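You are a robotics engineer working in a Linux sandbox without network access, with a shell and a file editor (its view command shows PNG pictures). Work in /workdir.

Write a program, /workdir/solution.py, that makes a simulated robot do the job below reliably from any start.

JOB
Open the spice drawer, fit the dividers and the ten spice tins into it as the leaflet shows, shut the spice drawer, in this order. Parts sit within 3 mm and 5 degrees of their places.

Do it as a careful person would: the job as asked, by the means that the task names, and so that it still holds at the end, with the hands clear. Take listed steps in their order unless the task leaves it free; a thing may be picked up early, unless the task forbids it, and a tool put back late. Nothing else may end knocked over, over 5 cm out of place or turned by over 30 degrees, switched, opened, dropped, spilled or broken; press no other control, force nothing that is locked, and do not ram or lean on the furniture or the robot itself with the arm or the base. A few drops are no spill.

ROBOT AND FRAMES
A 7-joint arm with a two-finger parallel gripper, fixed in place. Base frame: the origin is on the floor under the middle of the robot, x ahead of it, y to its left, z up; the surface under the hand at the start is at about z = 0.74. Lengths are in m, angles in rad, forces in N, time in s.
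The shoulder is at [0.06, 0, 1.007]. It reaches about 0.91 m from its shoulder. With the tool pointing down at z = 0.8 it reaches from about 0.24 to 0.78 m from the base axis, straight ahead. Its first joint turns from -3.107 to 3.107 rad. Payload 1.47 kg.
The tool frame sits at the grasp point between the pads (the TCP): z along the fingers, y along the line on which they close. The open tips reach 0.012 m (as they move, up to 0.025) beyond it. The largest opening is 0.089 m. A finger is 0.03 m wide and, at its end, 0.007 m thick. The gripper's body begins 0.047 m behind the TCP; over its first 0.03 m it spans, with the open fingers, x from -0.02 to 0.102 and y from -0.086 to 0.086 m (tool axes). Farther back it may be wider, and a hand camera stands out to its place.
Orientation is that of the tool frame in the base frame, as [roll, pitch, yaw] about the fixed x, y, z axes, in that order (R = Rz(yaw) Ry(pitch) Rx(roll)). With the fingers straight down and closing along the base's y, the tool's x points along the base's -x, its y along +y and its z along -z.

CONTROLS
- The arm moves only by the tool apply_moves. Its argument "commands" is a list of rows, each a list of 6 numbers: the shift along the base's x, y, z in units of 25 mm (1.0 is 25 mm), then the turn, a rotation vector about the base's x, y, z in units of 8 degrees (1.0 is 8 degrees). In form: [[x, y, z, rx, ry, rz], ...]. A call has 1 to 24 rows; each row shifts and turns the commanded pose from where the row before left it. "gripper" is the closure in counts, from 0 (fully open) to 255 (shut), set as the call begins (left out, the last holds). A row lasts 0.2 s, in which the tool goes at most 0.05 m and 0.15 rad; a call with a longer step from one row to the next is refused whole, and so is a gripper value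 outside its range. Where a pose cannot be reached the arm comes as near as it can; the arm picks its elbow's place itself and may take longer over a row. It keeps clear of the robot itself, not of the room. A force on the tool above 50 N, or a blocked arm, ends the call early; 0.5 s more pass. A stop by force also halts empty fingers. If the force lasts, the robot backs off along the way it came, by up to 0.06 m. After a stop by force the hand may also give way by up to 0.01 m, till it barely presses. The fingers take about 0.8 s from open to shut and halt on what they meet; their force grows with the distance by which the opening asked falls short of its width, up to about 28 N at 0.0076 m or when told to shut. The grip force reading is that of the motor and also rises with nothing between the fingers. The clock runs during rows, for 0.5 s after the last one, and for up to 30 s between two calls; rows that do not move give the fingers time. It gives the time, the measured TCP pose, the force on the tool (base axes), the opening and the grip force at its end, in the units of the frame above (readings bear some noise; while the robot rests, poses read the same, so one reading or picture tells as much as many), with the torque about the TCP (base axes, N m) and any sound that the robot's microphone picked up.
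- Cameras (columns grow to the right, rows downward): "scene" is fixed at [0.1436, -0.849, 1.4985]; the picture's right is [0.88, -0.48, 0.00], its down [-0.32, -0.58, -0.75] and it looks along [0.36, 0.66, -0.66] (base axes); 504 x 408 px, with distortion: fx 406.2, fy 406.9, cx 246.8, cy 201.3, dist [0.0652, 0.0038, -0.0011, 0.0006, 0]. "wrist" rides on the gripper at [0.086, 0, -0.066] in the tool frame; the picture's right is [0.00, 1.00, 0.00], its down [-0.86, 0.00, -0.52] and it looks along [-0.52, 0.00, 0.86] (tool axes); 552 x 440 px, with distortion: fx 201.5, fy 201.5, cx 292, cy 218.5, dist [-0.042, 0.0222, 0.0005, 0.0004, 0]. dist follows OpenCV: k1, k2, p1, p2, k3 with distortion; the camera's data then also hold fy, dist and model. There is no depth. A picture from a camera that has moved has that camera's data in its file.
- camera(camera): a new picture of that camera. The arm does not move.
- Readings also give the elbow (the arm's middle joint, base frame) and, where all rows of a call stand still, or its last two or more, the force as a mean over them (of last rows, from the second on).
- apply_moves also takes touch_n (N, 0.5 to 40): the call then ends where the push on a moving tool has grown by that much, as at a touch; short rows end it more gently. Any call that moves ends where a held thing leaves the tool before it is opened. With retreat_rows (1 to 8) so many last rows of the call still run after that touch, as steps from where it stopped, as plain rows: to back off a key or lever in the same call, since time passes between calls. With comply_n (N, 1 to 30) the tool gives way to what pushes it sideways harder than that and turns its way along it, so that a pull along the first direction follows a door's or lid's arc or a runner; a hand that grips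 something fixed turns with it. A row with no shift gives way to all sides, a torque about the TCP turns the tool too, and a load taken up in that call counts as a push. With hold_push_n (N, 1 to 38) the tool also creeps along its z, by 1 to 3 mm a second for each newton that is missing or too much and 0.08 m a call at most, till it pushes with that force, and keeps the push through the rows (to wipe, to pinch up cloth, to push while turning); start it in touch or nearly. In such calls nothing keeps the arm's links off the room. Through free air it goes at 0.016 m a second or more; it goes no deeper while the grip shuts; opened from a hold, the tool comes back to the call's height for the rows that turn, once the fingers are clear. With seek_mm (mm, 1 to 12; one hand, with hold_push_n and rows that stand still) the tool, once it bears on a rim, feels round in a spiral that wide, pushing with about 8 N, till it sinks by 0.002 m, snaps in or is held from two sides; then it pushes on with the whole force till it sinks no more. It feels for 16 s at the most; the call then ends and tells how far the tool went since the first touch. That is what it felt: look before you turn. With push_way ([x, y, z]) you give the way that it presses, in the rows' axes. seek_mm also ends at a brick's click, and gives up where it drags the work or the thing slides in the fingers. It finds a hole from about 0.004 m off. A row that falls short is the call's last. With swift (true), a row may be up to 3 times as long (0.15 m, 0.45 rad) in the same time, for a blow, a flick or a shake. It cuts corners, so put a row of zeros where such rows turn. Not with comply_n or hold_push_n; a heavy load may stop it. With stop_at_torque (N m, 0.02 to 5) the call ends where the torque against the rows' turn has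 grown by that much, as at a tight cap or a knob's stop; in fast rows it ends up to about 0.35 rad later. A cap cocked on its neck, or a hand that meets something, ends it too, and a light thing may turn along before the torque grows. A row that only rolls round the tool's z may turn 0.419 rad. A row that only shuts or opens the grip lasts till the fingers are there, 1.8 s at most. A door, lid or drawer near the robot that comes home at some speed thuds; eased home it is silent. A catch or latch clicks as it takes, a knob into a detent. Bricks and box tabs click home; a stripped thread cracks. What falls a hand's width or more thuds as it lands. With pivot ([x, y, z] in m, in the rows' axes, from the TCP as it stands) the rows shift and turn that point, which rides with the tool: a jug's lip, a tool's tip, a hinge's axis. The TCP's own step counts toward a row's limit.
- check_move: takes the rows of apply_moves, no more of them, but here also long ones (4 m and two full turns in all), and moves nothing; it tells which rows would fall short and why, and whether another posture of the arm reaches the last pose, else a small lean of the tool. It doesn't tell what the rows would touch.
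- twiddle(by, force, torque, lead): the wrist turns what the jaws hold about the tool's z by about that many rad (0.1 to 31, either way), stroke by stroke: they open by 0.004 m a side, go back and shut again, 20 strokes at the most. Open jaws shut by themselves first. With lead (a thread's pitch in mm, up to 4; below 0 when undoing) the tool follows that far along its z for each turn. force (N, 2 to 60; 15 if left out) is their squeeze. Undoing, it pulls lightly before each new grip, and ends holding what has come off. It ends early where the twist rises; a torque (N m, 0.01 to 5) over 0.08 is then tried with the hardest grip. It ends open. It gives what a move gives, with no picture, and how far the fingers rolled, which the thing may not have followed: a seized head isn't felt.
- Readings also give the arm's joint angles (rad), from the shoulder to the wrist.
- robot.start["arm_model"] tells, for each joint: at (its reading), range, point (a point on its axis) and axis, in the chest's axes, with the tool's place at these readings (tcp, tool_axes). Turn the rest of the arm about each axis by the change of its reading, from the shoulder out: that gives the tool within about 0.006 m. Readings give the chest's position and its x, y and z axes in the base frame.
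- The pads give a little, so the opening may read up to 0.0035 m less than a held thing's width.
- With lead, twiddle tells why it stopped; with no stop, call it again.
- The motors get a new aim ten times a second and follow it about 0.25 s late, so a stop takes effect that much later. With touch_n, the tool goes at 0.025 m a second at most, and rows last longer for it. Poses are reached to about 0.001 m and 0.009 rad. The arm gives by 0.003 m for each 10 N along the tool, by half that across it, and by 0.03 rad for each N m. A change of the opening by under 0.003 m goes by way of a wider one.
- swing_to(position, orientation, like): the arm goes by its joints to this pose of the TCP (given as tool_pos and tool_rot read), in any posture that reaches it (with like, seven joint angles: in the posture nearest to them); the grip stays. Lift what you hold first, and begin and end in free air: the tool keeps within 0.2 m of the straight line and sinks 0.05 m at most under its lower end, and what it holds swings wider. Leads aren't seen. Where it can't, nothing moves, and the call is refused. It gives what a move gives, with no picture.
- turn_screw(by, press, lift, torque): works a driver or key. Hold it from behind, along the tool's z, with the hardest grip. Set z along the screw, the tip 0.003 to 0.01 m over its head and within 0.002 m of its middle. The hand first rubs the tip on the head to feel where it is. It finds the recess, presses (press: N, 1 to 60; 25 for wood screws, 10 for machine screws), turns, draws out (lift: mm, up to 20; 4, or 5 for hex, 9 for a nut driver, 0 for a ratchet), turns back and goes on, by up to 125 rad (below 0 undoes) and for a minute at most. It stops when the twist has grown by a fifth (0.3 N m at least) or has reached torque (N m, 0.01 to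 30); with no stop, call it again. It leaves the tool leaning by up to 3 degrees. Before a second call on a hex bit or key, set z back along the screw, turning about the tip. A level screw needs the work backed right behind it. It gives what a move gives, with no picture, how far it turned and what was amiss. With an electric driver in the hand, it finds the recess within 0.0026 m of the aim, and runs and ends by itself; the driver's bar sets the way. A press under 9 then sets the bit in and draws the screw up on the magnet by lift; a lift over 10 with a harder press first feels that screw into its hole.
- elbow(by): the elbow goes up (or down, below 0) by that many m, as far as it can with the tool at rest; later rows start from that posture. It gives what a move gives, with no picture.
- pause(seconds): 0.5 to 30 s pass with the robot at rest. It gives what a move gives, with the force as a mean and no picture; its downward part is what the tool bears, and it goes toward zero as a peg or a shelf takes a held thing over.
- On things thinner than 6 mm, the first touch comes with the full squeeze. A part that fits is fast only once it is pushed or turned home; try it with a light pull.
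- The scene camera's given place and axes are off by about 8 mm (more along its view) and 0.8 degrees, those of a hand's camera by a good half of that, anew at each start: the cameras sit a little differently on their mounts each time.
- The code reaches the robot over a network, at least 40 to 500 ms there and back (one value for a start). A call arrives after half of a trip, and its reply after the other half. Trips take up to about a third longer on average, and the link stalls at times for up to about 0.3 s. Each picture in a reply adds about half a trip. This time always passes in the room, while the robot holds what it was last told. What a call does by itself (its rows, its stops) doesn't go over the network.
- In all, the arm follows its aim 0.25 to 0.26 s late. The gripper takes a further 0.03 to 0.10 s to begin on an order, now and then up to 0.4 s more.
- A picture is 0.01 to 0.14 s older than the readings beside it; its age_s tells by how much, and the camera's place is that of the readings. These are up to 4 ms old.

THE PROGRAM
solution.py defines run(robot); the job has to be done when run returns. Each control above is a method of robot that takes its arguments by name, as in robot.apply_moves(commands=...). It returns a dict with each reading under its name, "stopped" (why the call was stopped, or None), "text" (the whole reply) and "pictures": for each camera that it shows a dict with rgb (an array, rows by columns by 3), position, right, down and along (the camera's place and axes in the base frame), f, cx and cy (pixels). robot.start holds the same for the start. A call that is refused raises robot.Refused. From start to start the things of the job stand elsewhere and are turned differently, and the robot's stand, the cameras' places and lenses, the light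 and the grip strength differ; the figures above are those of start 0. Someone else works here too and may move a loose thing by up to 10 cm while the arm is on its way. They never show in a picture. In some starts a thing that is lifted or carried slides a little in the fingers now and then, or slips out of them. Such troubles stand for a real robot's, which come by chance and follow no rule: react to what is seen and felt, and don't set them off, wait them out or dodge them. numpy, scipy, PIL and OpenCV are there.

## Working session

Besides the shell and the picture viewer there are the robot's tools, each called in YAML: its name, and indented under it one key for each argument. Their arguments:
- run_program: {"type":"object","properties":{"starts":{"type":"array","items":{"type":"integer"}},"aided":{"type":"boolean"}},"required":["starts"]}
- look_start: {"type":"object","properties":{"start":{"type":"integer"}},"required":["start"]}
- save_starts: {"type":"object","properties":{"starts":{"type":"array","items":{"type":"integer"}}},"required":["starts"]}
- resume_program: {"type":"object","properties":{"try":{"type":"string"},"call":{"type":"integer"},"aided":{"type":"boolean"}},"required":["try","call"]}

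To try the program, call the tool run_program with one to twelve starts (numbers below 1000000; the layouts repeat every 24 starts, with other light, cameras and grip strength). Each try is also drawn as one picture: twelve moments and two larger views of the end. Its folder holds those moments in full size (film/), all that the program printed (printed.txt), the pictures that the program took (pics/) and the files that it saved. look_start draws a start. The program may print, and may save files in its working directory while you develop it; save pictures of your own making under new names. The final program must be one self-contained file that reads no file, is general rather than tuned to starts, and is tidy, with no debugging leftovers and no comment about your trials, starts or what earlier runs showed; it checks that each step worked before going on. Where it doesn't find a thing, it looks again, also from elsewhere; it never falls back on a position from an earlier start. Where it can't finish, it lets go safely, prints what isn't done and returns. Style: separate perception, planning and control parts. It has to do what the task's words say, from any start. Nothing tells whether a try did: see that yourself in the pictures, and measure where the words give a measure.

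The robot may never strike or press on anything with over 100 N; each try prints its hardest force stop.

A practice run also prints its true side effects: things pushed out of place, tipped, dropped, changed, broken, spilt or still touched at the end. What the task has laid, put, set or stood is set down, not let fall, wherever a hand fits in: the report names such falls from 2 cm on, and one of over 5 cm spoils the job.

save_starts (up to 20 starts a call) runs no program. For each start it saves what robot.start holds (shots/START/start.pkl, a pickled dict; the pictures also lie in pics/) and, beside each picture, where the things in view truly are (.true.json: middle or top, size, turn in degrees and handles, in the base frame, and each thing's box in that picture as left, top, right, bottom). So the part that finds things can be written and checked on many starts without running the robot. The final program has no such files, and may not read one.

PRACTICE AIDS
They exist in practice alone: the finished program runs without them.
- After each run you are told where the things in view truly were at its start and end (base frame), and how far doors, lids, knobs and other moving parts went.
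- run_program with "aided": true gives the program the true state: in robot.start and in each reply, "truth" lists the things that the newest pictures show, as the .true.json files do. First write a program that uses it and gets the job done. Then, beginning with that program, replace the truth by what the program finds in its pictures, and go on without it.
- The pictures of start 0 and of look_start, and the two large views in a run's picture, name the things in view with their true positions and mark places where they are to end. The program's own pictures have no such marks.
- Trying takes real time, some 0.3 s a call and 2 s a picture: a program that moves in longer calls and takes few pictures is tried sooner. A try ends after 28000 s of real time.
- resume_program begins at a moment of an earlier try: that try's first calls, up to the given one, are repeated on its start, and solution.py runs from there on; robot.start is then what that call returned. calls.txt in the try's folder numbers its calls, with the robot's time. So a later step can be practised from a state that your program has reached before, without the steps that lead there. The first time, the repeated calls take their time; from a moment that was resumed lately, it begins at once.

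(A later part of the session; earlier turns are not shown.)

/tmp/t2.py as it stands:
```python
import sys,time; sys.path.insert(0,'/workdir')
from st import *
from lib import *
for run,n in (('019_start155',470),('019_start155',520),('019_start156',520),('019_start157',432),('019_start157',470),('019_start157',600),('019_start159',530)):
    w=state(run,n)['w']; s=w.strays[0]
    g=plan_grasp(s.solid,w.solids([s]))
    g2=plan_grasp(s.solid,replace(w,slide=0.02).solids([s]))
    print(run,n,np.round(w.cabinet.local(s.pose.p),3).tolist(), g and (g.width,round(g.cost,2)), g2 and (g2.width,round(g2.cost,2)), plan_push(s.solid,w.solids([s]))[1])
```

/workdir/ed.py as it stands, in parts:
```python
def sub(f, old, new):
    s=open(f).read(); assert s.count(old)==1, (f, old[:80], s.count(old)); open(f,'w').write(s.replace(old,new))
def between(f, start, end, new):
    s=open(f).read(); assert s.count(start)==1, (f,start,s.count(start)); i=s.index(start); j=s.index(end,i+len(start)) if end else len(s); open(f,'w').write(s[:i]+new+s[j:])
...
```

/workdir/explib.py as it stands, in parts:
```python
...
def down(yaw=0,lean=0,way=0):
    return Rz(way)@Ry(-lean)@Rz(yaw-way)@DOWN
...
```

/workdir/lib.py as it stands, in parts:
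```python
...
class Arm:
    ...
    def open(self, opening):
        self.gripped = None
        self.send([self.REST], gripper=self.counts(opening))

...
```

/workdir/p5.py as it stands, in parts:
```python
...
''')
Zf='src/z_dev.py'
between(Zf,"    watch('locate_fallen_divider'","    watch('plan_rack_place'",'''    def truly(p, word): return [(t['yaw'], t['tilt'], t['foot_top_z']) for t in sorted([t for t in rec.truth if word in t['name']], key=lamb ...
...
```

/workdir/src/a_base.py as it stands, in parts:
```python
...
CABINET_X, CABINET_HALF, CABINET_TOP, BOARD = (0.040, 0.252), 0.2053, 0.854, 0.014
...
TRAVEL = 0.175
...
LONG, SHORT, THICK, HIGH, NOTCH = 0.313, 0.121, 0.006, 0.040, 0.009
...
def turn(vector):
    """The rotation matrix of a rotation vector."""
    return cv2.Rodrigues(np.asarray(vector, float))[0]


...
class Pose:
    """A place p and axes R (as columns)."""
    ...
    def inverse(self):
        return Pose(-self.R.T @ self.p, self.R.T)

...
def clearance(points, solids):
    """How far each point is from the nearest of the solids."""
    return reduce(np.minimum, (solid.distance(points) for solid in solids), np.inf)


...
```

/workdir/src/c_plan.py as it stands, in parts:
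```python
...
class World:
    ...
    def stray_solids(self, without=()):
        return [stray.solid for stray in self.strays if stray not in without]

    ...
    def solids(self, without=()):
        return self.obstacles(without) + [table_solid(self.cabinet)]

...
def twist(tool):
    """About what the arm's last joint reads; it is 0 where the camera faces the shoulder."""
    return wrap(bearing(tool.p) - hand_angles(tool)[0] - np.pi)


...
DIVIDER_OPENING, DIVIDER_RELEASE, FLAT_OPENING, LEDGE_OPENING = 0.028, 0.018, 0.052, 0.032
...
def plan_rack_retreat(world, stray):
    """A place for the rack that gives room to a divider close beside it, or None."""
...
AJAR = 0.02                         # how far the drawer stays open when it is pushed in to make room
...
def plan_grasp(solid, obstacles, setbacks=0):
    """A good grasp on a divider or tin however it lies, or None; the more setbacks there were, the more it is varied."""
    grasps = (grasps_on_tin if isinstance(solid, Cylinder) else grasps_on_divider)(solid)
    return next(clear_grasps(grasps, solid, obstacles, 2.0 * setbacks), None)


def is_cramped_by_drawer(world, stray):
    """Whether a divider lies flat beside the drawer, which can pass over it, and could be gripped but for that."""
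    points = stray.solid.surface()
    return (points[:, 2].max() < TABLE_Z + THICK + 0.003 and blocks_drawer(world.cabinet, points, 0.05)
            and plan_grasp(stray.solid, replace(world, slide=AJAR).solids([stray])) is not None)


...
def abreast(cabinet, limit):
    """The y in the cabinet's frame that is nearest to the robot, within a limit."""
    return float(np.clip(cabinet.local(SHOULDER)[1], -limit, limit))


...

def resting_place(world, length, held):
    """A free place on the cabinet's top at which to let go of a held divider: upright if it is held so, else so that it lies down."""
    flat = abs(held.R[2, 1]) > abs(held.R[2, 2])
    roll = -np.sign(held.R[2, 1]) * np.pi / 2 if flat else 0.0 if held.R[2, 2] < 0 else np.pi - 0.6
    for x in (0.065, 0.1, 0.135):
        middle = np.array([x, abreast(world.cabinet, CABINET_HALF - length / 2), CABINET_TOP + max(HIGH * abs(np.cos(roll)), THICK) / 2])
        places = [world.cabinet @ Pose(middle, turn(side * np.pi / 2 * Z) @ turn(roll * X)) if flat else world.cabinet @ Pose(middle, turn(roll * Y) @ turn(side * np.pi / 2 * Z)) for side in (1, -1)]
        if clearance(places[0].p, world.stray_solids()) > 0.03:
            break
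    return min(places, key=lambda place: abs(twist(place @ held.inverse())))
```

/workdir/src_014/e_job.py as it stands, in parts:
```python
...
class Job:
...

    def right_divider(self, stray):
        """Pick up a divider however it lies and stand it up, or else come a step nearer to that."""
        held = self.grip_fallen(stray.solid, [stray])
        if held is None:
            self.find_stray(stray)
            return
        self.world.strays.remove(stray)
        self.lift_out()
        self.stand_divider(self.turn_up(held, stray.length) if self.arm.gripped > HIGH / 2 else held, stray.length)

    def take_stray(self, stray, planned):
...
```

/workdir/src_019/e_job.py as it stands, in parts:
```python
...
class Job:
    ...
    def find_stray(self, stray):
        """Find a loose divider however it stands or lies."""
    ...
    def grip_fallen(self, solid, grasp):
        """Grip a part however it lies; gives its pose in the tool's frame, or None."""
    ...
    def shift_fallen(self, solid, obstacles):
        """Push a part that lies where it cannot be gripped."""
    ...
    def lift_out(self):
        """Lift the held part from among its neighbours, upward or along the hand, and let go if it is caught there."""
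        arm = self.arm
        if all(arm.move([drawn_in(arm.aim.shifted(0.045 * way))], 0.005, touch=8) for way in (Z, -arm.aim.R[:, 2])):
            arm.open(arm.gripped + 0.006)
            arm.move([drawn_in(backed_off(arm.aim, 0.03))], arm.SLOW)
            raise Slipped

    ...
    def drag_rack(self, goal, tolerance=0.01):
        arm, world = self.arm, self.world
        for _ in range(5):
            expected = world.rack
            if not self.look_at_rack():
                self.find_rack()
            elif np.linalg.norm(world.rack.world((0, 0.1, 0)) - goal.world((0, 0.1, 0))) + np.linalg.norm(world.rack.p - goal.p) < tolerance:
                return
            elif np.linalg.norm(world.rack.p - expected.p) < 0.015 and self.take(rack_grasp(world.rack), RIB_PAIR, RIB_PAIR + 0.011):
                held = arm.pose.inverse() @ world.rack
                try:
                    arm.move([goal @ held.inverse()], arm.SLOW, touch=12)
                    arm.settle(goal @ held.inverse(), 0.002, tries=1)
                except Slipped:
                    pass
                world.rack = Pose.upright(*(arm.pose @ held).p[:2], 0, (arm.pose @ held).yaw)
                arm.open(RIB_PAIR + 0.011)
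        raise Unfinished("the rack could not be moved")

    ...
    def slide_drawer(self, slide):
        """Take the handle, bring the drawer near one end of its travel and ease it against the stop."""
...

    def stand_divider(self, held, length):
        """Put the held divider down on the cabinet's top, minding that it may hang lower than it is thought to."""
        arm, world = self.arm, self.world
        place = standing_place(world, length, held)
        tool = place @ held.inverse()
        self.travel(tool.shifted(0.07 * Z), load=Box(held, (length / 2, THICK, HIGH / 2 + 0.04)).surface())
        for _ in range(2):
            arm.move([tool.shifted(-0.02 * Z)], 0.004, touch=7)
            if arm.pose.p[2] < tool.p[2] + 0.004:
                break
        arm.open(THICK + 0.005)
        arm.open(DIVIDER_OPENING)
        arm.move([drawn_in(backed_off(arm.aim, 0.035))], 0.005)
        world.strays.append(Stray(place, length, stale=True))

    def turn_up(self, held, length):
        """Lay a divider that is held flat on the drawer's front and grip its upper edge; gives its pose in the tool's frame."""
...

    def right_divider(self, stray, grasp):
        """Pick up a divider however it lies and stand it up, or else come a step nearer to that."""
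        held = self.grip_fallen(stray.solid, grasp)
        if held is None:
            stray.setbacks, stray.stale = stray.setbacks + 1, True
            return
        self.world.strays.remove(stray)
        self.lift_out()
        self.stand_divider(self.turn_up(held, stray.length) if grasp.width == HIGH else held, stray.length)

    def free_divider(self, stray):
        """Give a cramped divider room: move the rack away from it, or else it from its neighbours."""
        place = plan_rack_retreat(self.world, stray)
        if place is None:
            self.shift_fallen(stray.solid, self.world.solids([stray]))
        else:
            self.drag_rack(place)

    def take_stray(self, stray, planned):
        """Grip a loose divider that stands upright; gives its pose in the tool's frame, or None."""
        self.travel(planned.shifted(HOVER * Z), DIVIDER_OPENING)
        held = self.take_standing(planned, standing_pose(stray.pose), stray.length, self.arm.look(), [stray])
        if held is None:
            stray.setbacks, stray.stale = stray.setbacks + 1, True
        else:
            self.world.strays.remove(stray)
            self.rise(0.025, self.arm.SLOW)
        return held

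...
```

```bash
cd /workdir; cat > /tmp/e1.py <<'EOF'
from ed import *
between(C, 'def resting_place(world, length, held):', None, '''def resting_place(world, length, held):
    """A free place on the cabinet's top at which to let go of a held divider: upright if it is held so, else so that it lies down."""
    if abs(held.R[2, 1]) > abs(held.R[2, 2]):
        rolls = -np.sign(held.R[2, 1]) * np.pi / 2 * np.array([1, -1])
    else:
        rolls = np.full(2, 0.0 if held.R[2, 2] < 0 else np.pi - 0.6)
    for x in (0.065, 0.1, 0.135):
        middle = np.array([x, abreast(world.cabinet, CABINET_HALF - length / 2), CABINET_TOP + max(HIGH * abs(np.cos(rolls[0])), THICK) / 2])
        places = [world.cabinet @ Pose(middle, turn(roll * Y) @ turn(side * np.pi / 2 * Z)) for roll, side in zip(rolls, (1, -1))]
        if clearance(places[0].p, world.stray_solids()) > 0.03:
            break
    return min(places, key=lambda place: abs(twist(place @ held.inverse())))
''')
s=open(J).read().replace('stand_divider','rest_divider').replace('standing_place','resting_place'); open(J,'w').write(s)
for f in ('src/z_dev.py','dig.py'):
    s=open(f).read().replace('stand_divider','rest_divider').replace('standing_place','resting_place'); open(f,'w').write(s)
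sub(J, '''        arm, world = self.arm, self.world
        place = resting_place(world, length, held)
''', '''        arm, world = self.arm, self.world
        place, width = resting_place(world, length, held), arm.gripped
''')
sub(J, '''        arm.open(THICK + 0.005)
        arm.open(DIVIDER_OPENING)
''', '''        arm.open(width + 0.005)
        arm.open(width + 0.022)
''')
sub(J, '''        self.rest_divider(self.turn_up(held, stray.length) if grasp.width == HIGH else held, stray.length)
''', '''        if grasp.width == HIGH and self.world.slide > TRAVEL - 0.02:
            held = self.turn_up(held, stray.length)
        self.rest_divider(held, stray.length)
''')
between(J, '    def free_divider(self, stray):', '    def take_stray', '''    def free_divider(self, stray):
        """Give a cramped divider room: move the rack or the drawer away from it, or else it from its neighbours."""
        world = self.world
        place = plan_rack_retreat(world, stray)
        if place is not None:
            self.drag_rack(place)
        elif is_cramped_by_drawer(world, stray):
            self.slide_drawer(AJAR)
            self.find_stray(stray)
            self.right_divider(stray)
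        else:
            self.shift_fallen(stray.solid, world.solids([stray]))
        stray.setbacks, stray.stale = stray.setbacks + 1, True

''')
between(J, '    def right_divider(self, stray, grasp):', '        self.world.strays.remove(stray)\n        self.lift_out()', '''    def right_divider(self, stray):
        """Pick up a divider however it lies and stand it up, or else come a step nearer to that; tells whether there was a grasp to try."""
        grasp = plan_grasp(stray.solid, self.world.solids([stray]), stray.setbacks)
        if grasp is None:
            return False
        held = self.grip_fallen(stray.solid, grasp)
        if held is None:
            stray.setbacks, stray.stale = stray.setbacks + 1, True
            return True
''')
EOF
python /tmp/e1.py; sed -n '/def right_divider/,/def see_held/p' src/e_job.py; grep -n "stand\|right_div\|free_div" src/z_dev.py
```

```text
    def right_divider(self, stray):
        """Pick up a divider however it lies and stand it up, or else come a step nearer to that; tells whether there was a grasp to try."""
        grasp = plan_grasp(stray.solid, self.world.solids([stray]), stray.setbacks)
        if grasp is None:
            return False
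        held = self.grip_fallen(stray.solid, grasp)
        if held is None:
            stray.setbacks, stray.stale = stray.setbacks + 1, True
            return True
        self.world.strays.remove(stray)
        self.lift_out()
        if grasp.width == HIGH and self.world.slide > TRAVEL - 0.02:
            held = self.turn_up(held, stray.length)
        self.rest_divider(held, stray.length)

    def free_divider(self, stray):
        """Give a cramped divider room: move the rack or the drawer away from it, or else it from its neighbours."""
        world = self.world
        place = plan_rack_retreat(world, stray)
        if place is not None:
            self.drag_rack(place)
        elif is_cramped_by_drawer(world, stray):
            self.slide_drawer(AJAR)
            self.find_stray(stray)
            self.right_divider(stray)
        else:
            self.shift_fallen(stray.solid, world.solids([stray]))
        stray.setbacks, stray.stale = stray.setbacks + 1, True

    def take_stray(self, stray, planned):
        """Grip a loose divider that stands upright; gives its pose in the tool's frame, or None."""
        self.travel(planned.shifted(HOVER * Z), DIVIDER_OPENING)
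        held = self.take_standing(planned, standing_pose(stray.pose), stray.length, self.arm.look(), [stray])
        if held is None:
            stray.setbacks, stray.stale = stray.setbacks + 1, True
        else:
            self.world.strays.remove(stray)
            self.rise(0.025, self.arm.SLOW)
        return held

    def fetch_divider(self, length):
        """Get a divider of this length into the hand, or else come a step nearer to that; gives its pose in the tool's frame, or None."""
        world = self.world
        strays = [stray for stray in world.strays if stray.length == length]
        for stray in sorted(strays, key=lambda stray: not world.blocks_tray(stray)):
            planned = stray_grasp(world, stray)
            if planned is not None:
                return self.take_stray(stray, planned)
            grasp = plan_grasp(stray.solid, world.solids([stray]), stray.setbacks)
            if grasp is not None:
                self.right_divider(stray, grasp)
                return None
            stray.stale = True
            if world.blocks_tray(stray):
                self.free_divider(stray)
                return None
        slots = [slot for slot in sorted(world.racked, reverse=True) if world.racked[slot] == length]
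        free = [slot for slot in slots if racked_grasp(world, slot)]
        if free or not strays:
            return self.take_racked((free or slots)[0])
        self.free_divider(strays[0])
        return None

    def see_held_divider(self, held, length):
73:    watch('fit_standing_divider', lambda r, a: f"moved {a[1].local(r[0].p)*1e3} {np.degrees(wrap(r[0].yaw-a[1].yaw)):.1f} sup {r[1].support:.2f} {off(r[0], 'divider')}")
114:    for name in ('open_drawer', 'fit_divider', 'fit_tin', 'shut_drawer', 'return_rack', 'find_stray', 'find_tins', 'find_tin', 'grip_fallen', 'lay_tin_aside', 'free_divider'):
```

```bash
cd /workdir; cat > /tmp/e1.py <<'EOF'
from ed import *
between(J, '    def right_divider(self, stray):', '        self.world.strays.remove(stray)\n        self.lift_out()', '''    def right_divider(self, stray, grasp):
        """Pick up a divider however it lies and stand it up, or else come a step nearer to that."""
        held = self.grip_fallen(stray.solid, grasp)
        if held is None:
            stray.setbacks, stray.stale = stray.setbacks + 1, True
            return
''')
sub(J, '''            self.right_divider(stray)
        else:
            self.shift_fallen(stray.solid, world.solids([stray]))
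        stray.setbacks, stray.stale = stray.setbacks + 1, True
''', '''            grasp = plan_grasp(stray.solid, world.solids([stray]))
            if grasp is not None:
                self.right_divider(stray, grasp)
        else:
            self.shift_fallen(stray.solid, world.solids([stray]))
        stray.setbacks, stray.stale = min(stray.setbacks, 2), True
''')
sub(J, '''            grasp = plan_grasp(stray.solid, world.solids([stray]), stray.setbacks)
            if grasp is not None:
                self.right_divider(stray, grasp)
                return None
            stray.stale = True
''', '''            grasp = plan_grasp(stray.solid, world.solids([stray]), stray.setbacks) if stray.setbacks < 4 else None
            if grasp is not None:
                self.right_divider(stray, grasp)
                return None
            stray.stale = True
''')
EOF
python /tmp/e1.py; ./build.sh; python /tmp/t2.py; cat src/z_dev.py | sed -n 60,139p
```

```text
019_start155 470 [-0.076, 0.217, 0.741] None (0.04, np.float64(0.3)) None
019_start155 520 [-0.062, 0.217, 0.741] None (0.04, np.float64(0.4)) None
019_start156 520 [-0.067, 0.22, 0.741] None (0.04, np.float64(0.36)) None
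019_start157 432 [-0.07, 0.208, 0.769] (0.04, np.float64(0.4)) (0.04, np.float64(0.6)) [-0.03  0.    0.  ]
019_start157 470 [-0.072, 0.205, 0.769] None (0.04, np.float64(0.57)) [-0.05  0.01  0.  ]
019_start157 600 [-0.072, 0.205, 0.768] None (0.04, np.float64(0.5)) [-0.   -0.03  0.  ]
019_start159 530 [-0.075, 0.213, 0.742] None (0.04, np.float64(0.32)) None
        def g(*a, **k):
            t = time.process_time(); r = f(*a, **k); log(f"{'  '*depth[0]}= {name} {show(r, a)} ({time.process_time()-t:.1f}s)"); return r
        globals()[name] = g
    def off(p, word):
        L = [t for t in rec.truth if word in t['name']]
        if not L: return f'{p.p*1e3}'
        return f"err{(p.p-min(L, key=lambda t: np.linalg.norm(p.p-t['centre']))['centre'])*1e3}"
    watch('search_cabinet', lambda r, a: f'{short(r[0])} {r[1]:.2f}')
    watch('calibrate', lambda r, a: f"{short(r[0])} slide {r[1]*1e3:.1f} sup {r[2].support:.2f} cam {a[0][0].camera.error*1e3} true {[(t['handles'], t['now']) for t in rec.truth if 'handles' in t]}")
    watch('read_plan', lambda r, a: r)
    watch('locate_rack', lambda r, a: f'{short(r[0])} {r[1]:.2f}')
    watch('locate_tins', lambda r, a: ' '.join(f'{n} {off(p, n)}' for n, p in r.items()))
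    watch('fit_held', lambda r, a: f"moved {a[1].local(r[0].p)*1e3} {np.degrees(turn_vector(a[1].R.T@r[0].R))} sup {r[1].support:.2f} {off(r[0], '')}")
    watch('fit_standing_divider', lambda r, a: f"moved {a[1].local(r[0].p)*1e3} {np.degrees(wrap(r[0].yaw-a[1].yaw)):.1f} sup {r[1].support:.2f} {off(r[0], 'divider')}")
    def truly(p, word): return [(t['yaw'], t['tilt'], t['foot_top_z']) for t in sorted([t for t in rec.truth if word in t['name']], key=lambda t: np.linalg.norm(p.p-t['centre']))[:1]]
    watch('locate_fallen_divider', lambda r, a: r[0] and f"{r[1]} {short(r[0])} z-row {r[0].R[2]*100} {off(r[0], 'divider')} true {truly(r[0], 'divider')}")
    watch('locate_fallen_tin', lambda r, a: r[0] and f"{r[1]} {short(r[0])} axis {r[0].R[:, 2]*100} {off(r[0], a[2])} true {truly(r[0], a[2])}")
    def grasp(g, solid): return g and f"w{g.width*1e3:.0f} o{g.opening*1e3:.0f} {short(g.tool)} in part {solid.pose.local(g.tool.p)*1e3} lean {np.degrees(hand_angles(g.tool)[1])} cost {g.cost:.2f}"
    watch('plan_grasp', lambda r, a: grasp(r, a[0]))
    watch('plan_push', lambda r, a: f"{grasp(r[0], a[0])} {None if r[1] is None else r[1]*1e3}")
    watch('plan_parking', lambda r, a: r and f"{short(r)} lean {np.degrees(hand_angles(r)[1])} axis {(r @ a[2]).R[:, 2]*100}")
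    watch('locate_drawer', lambda r, a: f"{r and round(r*1e3, 2)} from {a[2]*1e3:.2f} true {[t['now'] for t in rec.truth if 'now' in t]}")
    watch('plan_rack_place', lambda r, a: short(r))
    watch('tins_to_move', lambda r, a: r)
final_run = run
def plain(x):
    if isinstance(x, list): return [plain(v) for v in x]
    if isinstance(x, Stray): return ('Stray', plain(x.pose), x.length, x.setbacks, x.stale)
    if isinstance(x, Pose): return ('Pose', x.p.tolist(), x.R.tolist())
    if isinstance(x, np.ndarray): return ('array', x.tolist())
    if isinstance(x, dict): return {k: plain(v) for k, v in x.items()}
    if isinstance(x, np.floating): return float(x)
    return x
def unplain(x):
    if isinstance(x, list): return [unplain(v) for v in x]
    if isinstance(x, tuple) and x and x[0] == 'Stray': return Stray(unplain(x[1]), *x[2:])
    if isinstance(x, tuple) and x and x[0] == 'Pose': return Pose(np.array(x[1]), np.array(x[2]))
    if isinstance(x, tuple) and x and x[0] == 'array': return np.array(x[1])
    if isinstance(x, dict): return {k: unplain(v) for k, v in x.items()}
    return x
def dump_state(job, n):
    st = dict(world=plain(vars(job.world)), plan=job.plan, rack_home=plain(job.rack_home), error=plain(job.arm.camera.error), on_tool=plain(job.arm.on_tool), aim=plain(job.arm.aim), n=n)
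    with open(f'state_{n}.txt', 'w') as f: f.write(repr(st))
def log_parts(job, rec, tag):
    w = job.world
    for t in rec.truth:
        if 'divider' in t['name'] or 'tin' in t['name']: log(tag, t['name'], w.drawer.local(t['centre'])*1e3, t.get('tilt'), round(t.get('yaw', 0)-np.degrees(w.cabinet.yaw), 1))
def run(robot):
    rec = Recorder(robot); instrument(rec); REC.append(rec)
    shut = Job.shut_drawer
    def shut_drawer(self):
        if rec.truth: self.look_from(-0.09, 0, 0.97, np.pi); log_parts(self, rec, 'FINAL')
        shut(self)
    Job.shut_drawer = shut_drawer
    for name in ('open_drawer', 'fit_divider', 'fit_tin', 'shut_drawer', 'return_rack', 'find_stray', 'find_tins', 'find_tin', 'grip_fallen', 'lay_tin_aside', 'free_divider'):
        def saving(self, *a, f=getattr(Job, name)): dump_state(self, rec.n); return f(self, *a)
        setattr(Job, name, saving)
    try:
        if STATE is None: final_run(rec)
        else:
            st = unplain(STATE); rec.n = st['n']
            rec.start = {**rec.start, **robot.apply_moves(commands=[[0.0] * 6])}
            rec.start['pictures'] = {c: robot.camera(camera=c)['pictures'][c] for c in ('wrist', 'scene')}; rec.n += 3
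            job = Job(rec); job.world = World(**st['world']); job.plan, job.rack_home = st['plan'], st['rack_home']
            job.arm.camera.error, job.arm.on_tool = st['error'], st['on_tool']
            if 'aim' in st: job.arm.aim = st['aim']
            experiment(job, rec)
    except Exception: print(traceback.format_exc()[-1500:])
    print('calls', rec.n)
LIMIT = [None]
def limit_time():
    search = Job.search
    def limited(self, *a):
        if LIMIT[0] and time.process_time() > LIMIT[0]: raise Unfinished('dev time limit')
        return search(self, *a)
    Job.search = limited
    for name in ('fit_divider', 'fit_tin'):
        def timed(self, *a, f=getattr(Job, name)): LIMIT[0] = time.process_time() + 240; return f(self, *a)
        setattr(Job, name, timed)
limit_time()
```

```bash
cd /workdir; sed -i 's/time.process_time() + 240/time.process_time() + 420/' src/z_dev.py; ./build.sh none.txt exp/dropdiv.py; rm -rf src_020; cp -r src src_020; df -h . | tail -1
```

```text
/dev/vda        252G  7.7G   74G  10% /
```

run_program:
  starts: [155,156,157,159,161,162,163,164]
  aided: true

```text
start 155: the program ran to its end; ended at 1205 s after 475 calls; force stops 0; side effects: none; picture: runs/020_start155/film.png
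truly, at the start (base frame, m): spice drawer middle [0.698, 0.03, 0.781], slid to 0.0 (shut 0.0, open 0.175); long divider middle [0.572, 0.476, 0.768], turned -8.0 degrees; short divider middle [0.566, 0.434, 0.768], turned -8.0 degrees; short divider middle [0.56, 0.393, 0.768], turned -8.0 degrees; short divider middle [0.555, 0.351, 0.768], turned -8.0 degrees; short divider middle [0.549, 0.31, 0.768], turned -8.0 degrees; paprika tin middle [0.491, -0.379, 0.77], turned 157.0 degrees; basil tin middle [0.657, -0.209, 0.77], turned 67.0 degrees; salt tin middle [0.559, -0.104, 0.77], turned -48.0 degrees; sumac tin middle [0.466, 0.049, 0.77], turned -142.0 degrees; curry tin middle [0.626, -0.285, 0.77], turned -61.0 degrees; poppy seed tin middle [0.842, -0.263, 0.77], turned 13.0 degrees; turmeric tin middle [0.585, -0.475, 0.77], turned -46.0 degrees; pepper tin middle [0.665, -0.395, 0.77], turned -28.0 degrees; mint tin middle [0.431, -0.175, 0.77], turned 64.0 degrees; cinnamon tin middle [0.507, -0.182, 0.77], turned -82.0 degrees
truly, at the end (base frame, m): spice drawer middle [0.53, 0.03, 0.781], slid to 0.1677 (shut 0.0, open 0.175); long divider middle [0.563, 0.03, 0.782], turned 90.0 degrees; short divider middle [0.563, 0.127, 0.782], turned 0.0 degrees; short divider middle [0.563, 0.062, 0.782], turned 0.0 degrees; short divider middle [0.563, -0.066, 0.782], turned -180.0 degrees; short divider middle [0.563, -0.002, 0.782], turned 0.0 degrees; paprika tin middle [0.491, -0.379, 0.77], turned 157.0 degrees; basil tin middle [0.657, -0.209, 0.77], turned 67.0 degrees; salt tin middle [0.575, -0.228, 0.77], turned -127.0 degrees; sumac tin middle [0.387, 0.201, 0.77], turned -117.0 degrees; curry tin middle [0.626, -0.285, 0.77], turned -61.0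 degrees; poppy seed tin middle [0.555, -0.309, 0.77], turned -1.0 degrees; turmeric tin middle [0.585, -0.475, 0.77], turned -46.0 degrees; pepper tin middle [0.617, -0.381, 0.77], turned -29.0 degrees; mint tin middle [0.431, -0.175, 0.77], turned 64.0 degrees; cinnamon tin middle [0.506, -0.209, 0.77], turned -85.0 degrees
truly, parts that move: spice drawer slides from 0 (shut) to 175 (open) mm: 0 at the start, 0 to 175 on the way, 167.7 at the end
Done: look over the table
Done: clear the drawer's way
Done: open the drawer
Done: fit the dividers
Done: fit the tins
Done: shut the drawer
Done: put the rack back
calls 475

start 156: the program ran to its end; ended at 1093 s after 497 calls; force stops 0; side effects: none; picture: runs/020_start156/film.png
truly, at the start (base frame, m): spice drawer middle [0.648, 0.08, 0.781], slid to 0.0 (shut 0.0, open 0.175); long divider middle [0.509, 0.495, 0.768], turned 9.0 degrees; short divider middle [0.516, 0.454, 0.768], turned 9.0 degrees; short divider middle [0.523, 0.412, 0.768], turned 9.0 degrees; short divider middle [0.529, 0.371, 0.768], turned 9.0 degrees; short divider middle [0.536, 0.329, 0.768], turned 9.0 degrees; paprika tin middle [0.379, -0.284, 0.77], turned -63.0 degrees; basil tin middle [0.435, -0.44, 0.77], turned -34.0 degrees; salt tin middle [0.409, -0.023, 0.77], turned 68.0 degrees; sumac tin middle [0.521, 0.017, 0.77], turned 91.0 degrees; curry tin middle [0.498, 0.16, 0.77], turned -156.0 degrees; poppy seed tin middle [0.585, -0.159, 0.77], turned 148.0 degrees; turmeric tin middle [0.502, -0.122, 0.77], turned 120.0 degrees; pepper tin middle [0.632, -0.335, 0.77], turned -49.0 degrees; mint tin middle [0.372, -0.131, 0.77], turned -136.0 degrees; cinnamon tin middle [0.406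, -0.363, 0.77], turned 93.0 degrees
truly, at the end (base frame, m): spice drawer middle [0.479, 0.08, 0.781], slid to 0.1687 (shut 0.0, open 0.175); long divider middle [0.512, 0.081, 0.782], turned 90.0 degrees; short divider middle [0.512, 0.177, 0.782], turned 0.0 degrees; short divider middle [0.512, 0.112, 0.782], turned 180.0 degrees; short divider middle [0.512, 0.049, 0.782], turned 0.0 degrees; short divider middle [0.512, -0.016, 0.782], turned -180.0 degrees; paprika tin middle [0.379, -0.284, 0.77], turned -63.0 degrees; basil tin middle [0.435, -0.44, 0.77], turned -34.0 degrees; salt tin middle [0.438, -0.17, 0.77], turned 47.0 degrees; sumac tin middle [0.657, -0.18, 0.77], turned 19.0 degrees; curry tin middle [0.367, 0.272, 0.77], turned -165.0 degrees; poppy seed tin middle [0.585, -0.159, 0.77], turned 148.0 degrees; turmeric tin middle [0.517, -0.189, 0.77], turned -173.0 degrees; pepper tin middle [0.632, -0.335, 0.77], turned -49.0 degrees; mint tin middle [0.372, -0.131, 0.77], turned -136.0 degrees; cinnamon tin middle [0.406, -0.363, 0.77], turned 93.0 degrees
truly, parts that move: spice drawer slides from 0 (shut) to 175 (open) mm: 0 at the start, 0 to 175 on the way, 168.7 at the end
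Done: look over the table
Done: clear the drawer's way
Done: open the drawer
Done: fit the dividers
Done: fit the tins
Done: shut the drawer
Done: put the rack back
calls 497

start 157: the program ran to its end; ended at 1662 s after 553 calls; force stops 0; side effects: none; picture: runs/020_start157/film.png
truly, at the start (base frame, m): spice drawer middle [0.598, 0.13, 0.781], slid to 0.0 (shut 0.0, open 0.175); long divider middle [0.456, 0.521, 0.768], turned -3.0 degrees; short divider middle [0.455, 0.479, 0.768], turned -3.0 degrees; short divider middle [0.453, 0.437, 0.768], turned -3.0 degrees; short divider middle [0.451, 0.395, 0.768], turned -3.0 degrees; short divider middle [0.449, 0.353, 0.768], turned -3.0 degrees; paprika tin middle [0.32, -0.045, 0.77], turned -49.0 degrees; basil tin middle [0.475, -0.059, 0.77], turned 167.0 degrees; salt tin middle [0.286, -0.133, 0.77], turned 57.0 degrees; sumac tin middle [0.465, 0.178, 0.77], turned -160.0 degrees; curry tin middle [0.352, 0.229, 0.77], turned 170.0 degrees; poppy seed tin middle [0.554, -0.239, 0.77], turned -102.0 degrees; turmeric tin middle [0.351, -0.247, 0.77], turned -41.0 degrees; pepper tin middle [0.401, -0.466, 0.77], turned -111.0 degrees; mint tin middle [0.41, -0.381, 0.77], turned 166.0 degrees; cinnamon tin middle [0.374, 0.152, 0.77], turned 85.0 degrees
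truly, at the end (base frame, m): spice drawer middle [0.423, 0.13, 0.781], slid to 0.175 (shut 0.0, open 0.175); long divider middle [0.456, 0.13, 0.782], turned -90.0 degrees; short divider middle [0.456, 0.226, 0.782], turned 0.0 degrees; short divider middle [0.597, 0.001, 0.857], turned -91.0 degrees; short divider middle [0.456, 0.162, 0.782], turned 0.0 degrees; short divider middle [0.551, 0.0, 0.777], turned 97.0 degrees; paprika tin middle [0.32, -0.045, 0.77], turned -49.0 degrees; basil tin middle [0.478, -0.11, 0.77], turned 160.0 degrees; sumac tin middle [0.565, 0.392, 0.77], turned 133.0 degrees; curry tin middle [0.336, 0.36, 0.77], turned -175.0 degrees; poppy seed tin middle [0.554, -0.239, 0.77], turned -102.0 degrees; cinnamon tin middle [0.287, 0.301, 0.77], turned 80.0 degrees; divider rack middle [0.453, 0.44, 0.75], turned -92.0 degrees
truly, parts that move: spice drawer slides from 0 (shut) to 175 (open) mm: 0 at the start, 0 to 175 on the way, 175 at the end
Done: look over the table
Done: clear the drawer's way
Done: open the drawer
FAILED (3,) a divider was not found
Stopped: a divider was not found. Not done: fit the dividers; fit the tins; shut the drawer; put the rack back
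calls 553

start 159: the program ran to its end; ended at 1176 s after 462 calls; force stops 0; side effects: none; picture: runs/020_start159/film.png
truly, at the start (base frame, m): spice drawer middle [0.648, -0.02, 0.781], slid to 0.0 (shut 0.0, open 0.175); long divider middle [0.502, 0.394, 0.768], turned -13.0 degrees; short divider middle [0.493, 0.354, 0.768], turned -13.0 degrees; short divider middle [0.483, 0.313, 0.768], turned -13.0 degrees; short divider middle [0.474, 0.272, 0.768], turned -13.0 degrees; short divider middle [0.464, 0.231, 0.768], turned -13.0 degrees; paprika tin middle [0.459, -0.353, 0.77], turned -104.0 degrees; basil tin middle [0.497, -0.005, 0.77], turned -7.0 degrees; salt tin middle [0.506, -0.183, 0.77], turned 117.0 degrees; sumac tin middle [0.387, -0.066, 0.77], turned 84.0 degrees; curry tin middle [0.728, -0.266, 0.77], turned 169.0 degrees; poppy seed tin middle [0.572, -0.287, 0.77], turned -72.0 degrees; turmeric tin middle [0.651, -0.362, 0.77], turned -51.0 degrees; pepper tin middle [0.582, -0.555, 0.77], turned 128.0 degrees; mint tin middle [0.545, -0.419, 0.77], turned -76.0 degrees; cinnamon tin middle [0.364, -0.219, 0.77], turned -155.0 degrees
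truly, at the end (base frame, m): spice drawer middle [0.475, -0.02, 0.781], slid to 0.173 (shut 0.0, open 0.175); long divider middle [0.508, -0.02, 0.782], turned -90.0 degrees; short divider middle [0.508, 0.076, 0.782], turned -180.0 degrees; short divider middle [0.508, 0.012, 0.782], turned -180.0 degrees; short divider middle [0.508, -0.052, 0.782], turned -180.0 degrees; short divider middle [0.508, -0.116, 0.782], turned 0.0 degrees; paprika tin middle [0.459, -0.353, 0.77], turned -104.0 degrees; basil tin middle [0.367, 0.172, 0.77], turned 75.0 degrees; salt tin middle [0.497, -0.281, 0.77], turned -148.0 degrees; sumac tin middle [0.427, -0.26, 0.77], turned 60.0 degrees; curry tin middle [0.666, -0.281, 0.77], turned 174.0 degrees; poppy seed tin middle [0.572, -0.287, 0.77], turned -72.0 degrees; turmeric tin middle [0.577, -0.367, 0.77], turned -56.0 degrees; pepper tin middle [0.518, -0.489, 0.77], turned 151.0 degrees; mint tin middle [0.545, -0.419, 0.77], turned -76.0 degrees; cinnamon tin middle [0.364, -0.219, 0.77], turned -155.0 degrees
truly, parts that move: spice drawer slides from 0 (shut) to 175 (open) mm: 0 at the start, 0 to 175 on the way, 173 at the end
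Done: look over the table
Done: clear the drawer's way
Done: open the drawer
Done: fit the dividers
Done: fit the tins
Done: shut the drawer
Done: put the rack back
calls 462

start 161: the program ran to its end; ended at 1143 s after 513 calls; force stops 1, the hardest at 50 N; side effects: none; picture: runs/020_start161/film.png
truly, at the start (base frame, m): spice drawer middle [0.698, -0.02, 0.781], slid to 0.0 (shut 0.0, open 0.175); long divider middle [0.562, 0.383, 0.768], turned 17.0 degrees; short divider middle [0.574, 0.343, 0.768], turned 17.0 degrees; short divider middle [0.586, 0.303, 0.768], turned 17.0 degrees; short divider middle [0.599, 0.263, 0.768], turned 17.0 degrees; short divider middle [0.611, 0.222, 0.768], turned 17.0 degrees; paprika tin middle [0.486, -0.374, 0.77], turned 29.0 degrees; basil tin middle [0.417, -0.085, 0.77], turned -63.0 degrees; salt tin middle [0.858, -0.304, 0.77], turned 149.0 degrees; sumac tin middle [0.553, 0.048, 0.77], turned -123.0 degrees; curry tin middle [0.604, -0.236, 0.77], turned -48.0 degrees; poppy seed tin middle [0.539, -0.064, 0.77], turned -65.0 degrees; turmeric tin middle [0.418, -0.58, 0.77], turned -101.0 degrees; pepper tin middle [0.597, -0.407, 0.77], turned 123.0 degrees; mint tin middle [0.525, -0.51, 0.77], turned 90.0 degrees; cinnamon tin middle [0.467, -0.214, 0.77], turned -100.0 degrees
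truly, at the end (base frame, m): spice drawer middle [0.532, -0.02, 0.781], slid to 0.1656 (shut 0.0, open 0.175); long divider middle [0.565, -0.02, 0.782], turned -90.0 degrees; short divider middle [0.565, 0.076, 0.782], turned 0.0 degrees; short divider middle [0.566, -0.052, 0.782], turned 0.0 degrees; short divider middle [0.565, -0.116, 0.782], turned 0.0 degrees; short divider middle [0.565, 0.012, 0.782], turned 0.0 degrees; paprika tin middle [0.486, -0.374, 0.77], turned 29.0 degrees; basil tin middle [0.388, -0.191, 0.77], turned -79.0 degrees; salt tin middle [0.647, -0.33, 0.77], turned 171.0 degrees; sumac tin middle [0.492, 0.216, 0.77], turned -103.0 degrees; curry tin middle [0.606, -0.26, 0.77], turned -20.0 degrees; poppy seed tin middle [0.536, -0.291, 0.77], turned -52.0 degrees; turmeric tin middle [0.418, -0.58, 0.77], turned -101.0 degrees; pepper tin middle [0.597, -0.407, 0.77], turned 123.0 degrees; mint tin middle [0.525, -0.51, 0.77], turned 90.0 degrees; cinnamon tin middle [0.467, -0.261, 0.77], turned -105.0 degrees
truly, parts that move: spice drawer slides from 0 (shut) to 175 (open) mm: 0 at the start, 0 to 175 on the way, 165.6 at the end
Done: look over the table
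Done: clear the drawer's way
Done: open the drawer
Done: fit the dividers
Done: fit the tins
Done: shut the drawer
Done: put the rack back
calls 513

start 162: the program ran to its end; ended at 1336 s after 549 calls; force stops 0; side effects: none; picture: runs/020_start162/film.png
truly, at the start (base frame, m): spice drawer middle [0.648, -0.02, 0.781], slid to 0.0 (shut 0.0, open 0.175); long divider middle [0.496, 0.351, 0.768], turned -9.0 degrees; short divider middle [0.49, 0.31, 0.768], turned -9.0 degrees; short divider middle [0.483, 0.268, 0.768], turned -9.0 degrees; short divider middle [0.477, 0.227, 0.768], turned -9.0 degrees; short divider middle [0.47, 0.185, 0.768], turned -9.0 degrees; paprika tin middle [0.352, -0.461, 0.77], turned 4.0 degrees; basil tin middle [0.502, -0.213, 0.77], turned -101.0 degrees; salt tin middle [0.409, 0.095, 0.77], turned -123.0 degrees; sumac tin middle [0.37, -0.264, 0.77], turned -151.0 degrees; curry tin middle [0.483, 0.018, 0.77], turned -179.0 degrees; poppy seed tin middle [0.711, -0.339, 0.77], turned 150.0 degrees; turmeric tin middle [0.617, -0.504, 0.77], turned 151.0 degrees; pepper tin middle [0.463, -0.511, 0.77], turned 4.0 degrees; mint tin middle [0.511, -0.411, 0.77], turned -163.0 degrees; cinnamon tin middle [0.607, -0.392, 0.77], turned 34.0 degrees
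truly, at the end (base frame, m): spice drawer middle [0.479, -0.02, 0.781], slid to 0.1685 (shut 0.0, open 0.175); long divider middle [0.512, -0.02, 0.782], turned 90.0 degrees; short divider middle [0.478, 0.239, 0.747], turned 6.0 degrees; short divider middle [0.512, 0.077, 0.782], turned 0.0 degrees; short divider middle [0.512, 0.013, 0.782], turned -180.0 degrees; short divider middle [0.485, 0.298, 0.763], turned -8.0 degrees; basil tin middle [0.497, -0.259, 0.77], turned -91.0 degrees; salt tin middle [0.355, 0.17, 0.77], turned -108.0 degrees; sumac tin middle [0.37, -0.264, 0.77], turned -151.0 degrees; curry tin middle [0.603, 0.239, 0.77], turned -123.0 degrees; divider rack middle [0.493, 0.368, 0.75], turned -98.0 degrees; leaflet middle [0.804, 0.416, 0.873], turned -87.0 degrees
truly, parts that move: spice drawer slides from 0 (shut) to 175 (open) mm: 0 at the start, 0 to 175 on the way, 168.5 at the end
Done: look over the table
Done: clear the drawer's way
Done: open the drawer
FAILED (3,) the rack could not be moved
Stopped: the rack could not be moved. Not done: fit the dividers; fit the tins; shut the drawer; put the rack back
calls 549

start 163: the program ran to its end; ended at 1504 s after 527 calls; force stops 0; side effects: none; picture: runs/020_start163/film.png
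truly, at the start (base frame, m): spice drawer middle [0.472, 0.515, 0.781], slid to 0.0 (shut 0.0, open 0.175); long divider middle [0.097, 0.634, 0.768], turned 20.0 degrees; short divider middle [0.112, 0.595, 0.768], turned 20.0 degrees; short divider middle [0.126, 0.555, 0.768], turned 20.0 degrees; short divider middle [0.14, 0.516, 0.768], turned 20.0 degrees; short divider middle [0.155, 0.476, 0.768], turned 20.0 degrees; paprika tin middle [0.473, 0.27, 0.77], turned 56.0 degrees; basil tin middle [0.583, -0.025, 0.77], turned -74.0 degrees; salt tin middle [0.798, 0.267, 0.77], turned -132.0 degrees; sumac tin middle [0.543, 0.21, 0.77], turned 24.0 degrees; curry tin middle [0.396, 0.154, 0.77], turned 63.0 degrees; poppy seed tin middle [0.7, 0.3, 0.77], turned 68.0 degrees; turmeric tin middle [0.7, -0.005, 0.77], turned -87.0 degrees; pepper tin middle [0.697, 0.165, 0.77], turned 39.0 degrees; mint tin middle [0.656, 0.074, 0.77], turned -160.0 degrees; cinnamon tin middle [0.596, 0.137, 0.77], turned 86.0 degrees
truly, at the end (base frame, m): spice drawer middle [0.353, 0.395, 0.781], slid to 0.1689 (shut 0.0, open 0.175); long divider middle [0.377, 0.418, 0.782], turned -45.0 degrees; short divider middle [0.168, 0.52, 0.766], turned 23.0 degrees; short divider middle [0.308, 0.486, 0.782], turned 45.0 degrees; short divider middle [0.424, 0.337, 0.765], turned 135.0 degrees; short divider middle [0.109, 0.485, 0.768], turned 21.0 degrees; paprika tin middle [0.472, 0.174, 0.77], turned 46.0 degrees; basil tin middle [0.583, -0.025, 0.77], turned -74.0 degrees; salt tin middle [0.656, 0.229, 0.77], turned -153.0 degrees; sumac tin middle [0.543, 0.21, 0.77], turned 24.0 degrees; curry tin middle [0.396, 0.154, 0.77], turned 63.0 degrees; poppy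 seed tin middle [0.7, 0.3, 0.77], turned 68.0 degrees; turmeric tin middle [0.7, -0.005, 0.77], turned -87.0 degrees; pepper tin middle [0.697, 0.165, 0.77], turned 39.0 degrees; mint tin middle [0.656, 0.074, 0.77], turned -160.0 degrees; cinnamon tin middle [0.596, 0.137, 0.77], turned 86.0 degrees
truly, parts that move: spice drawer slides from 0 (shut) to 175 (open) mm: 0 at the start, 0 to 175 on the way, 168.9 at the end
Done: look over the table
Done: clear the drawer's way
Done: open the drawer
FAILED (2,) dev time limit
Stopped: dev time limit. Not done: fit the dividers; fit the tins; shut the drawer; put the rack back
calls 527

start 164: the program ran to its end; ended at 1265 s after 502 calls; force stops 0; side effects: none; picture: runs/020_start164/film.png
truly, at the start (base frame, m): spice drawer middle [0.648, 0.03, 0.781], slid to 0.0 (shut 0.0, open 0.175); long divider middle [0.501, 0.354, 0.768], turned 4.0 degrees; short divider middle [0.504, 0.312, 0.768], turned 4.0 degrees; short divider middle [0.507, 0.27, 0.768], turned 4.0 degrees; short divider middle [0.51, 0.228, 0.768], turned 4.0 degrees; short divider middle [0.513, 0.186, 0.768], turned 4.0 degrees; paprika tin middle [0.534, -0.4, 0.77], turned 83.0 degrees; basil tin middle [0.45, -0.078, 0.77], turned -138.0 degrees; salt tin middle [0.353, -0.206, 0.77], turned -37.0 degrees; sumac tin middle [0.556, -0.249, 0.77], turned 40.0 degrees; curry tin middle [0.525, -0.52, 0.77], turned -147.0 degrees; poppy seed tin middle [0.396, -0.43, 0.77], turned -10.0 degrees; turmeric tin middle [0.446, -0.264, 0.77], turned 68.0 degrees; pepper tin middle [0.362, -0.01, 0.77], turned -67.0 degrees; mint tin middle [0.791, -0.283, 0.77], turned 178.0 degrees; cinnamon tin middle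 [0.565, -0.159, 0.77], turned 123.0 degrees
truly, at the end (base frame, m): spice drawer middle [0.476, 0.03, 0.781], slid to 0.1722 (shut 0.0, open 0.175); long divider middle [0.509, 0.03, 0.782], turned 90.0 degrees; short divider middle [0.508, 0.127, 0.782], turned 0.0 degrees; short divider middle [0.508, 0.063, 0.782], turned -180.0 degrees; short divider middle [0.508, -0.001, 0.782], turned -180.0 degrees; short divider middle [0.509, -0.066, 0.782], turned -180.0 degrees; paprika tin middle [0.534, -0.4, 0.77], turned 83.0 degrees; basil tin middle [0.498, -0.209, 0.77], turned -152.0 degrees; salt tin middle [0.353, -0.206, 0.77], turned -37.0 degrees; sumac tin middle [0.556, -0.249, 0.77], turned 40.0 degrees; curry tin middle [0.525, -0.52, 0.77], turned -147.0 degrees; poppy seed tin middle [0.396, -0.43, 0.77], turned -10.0 degrees; turmeric tin middle [0.446, -0.264, 0.77], turned 68.0 degrees; pepper tin middle [0.337, 0.201, 0.77], turned -29.0 degrees; mint tin middle [0.657, -0.31, 0.77], turned 164.0 degrees; cinnamon tin middle [0.637, -0.23, 0.77], turned 51.0 degrees
truly, parts that move: spice drawer slides from 0 (shut) to 175 (open) mm: 0 at the start, 0 to 175 on the way, 172.2 at the end
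Done: look over the table
Done: clear the drawer's way
Done: open the drawer
Done: fit the dividers
Done: fit the tins
Done: shut the drawer
Done: put the rack back
calls 502
```

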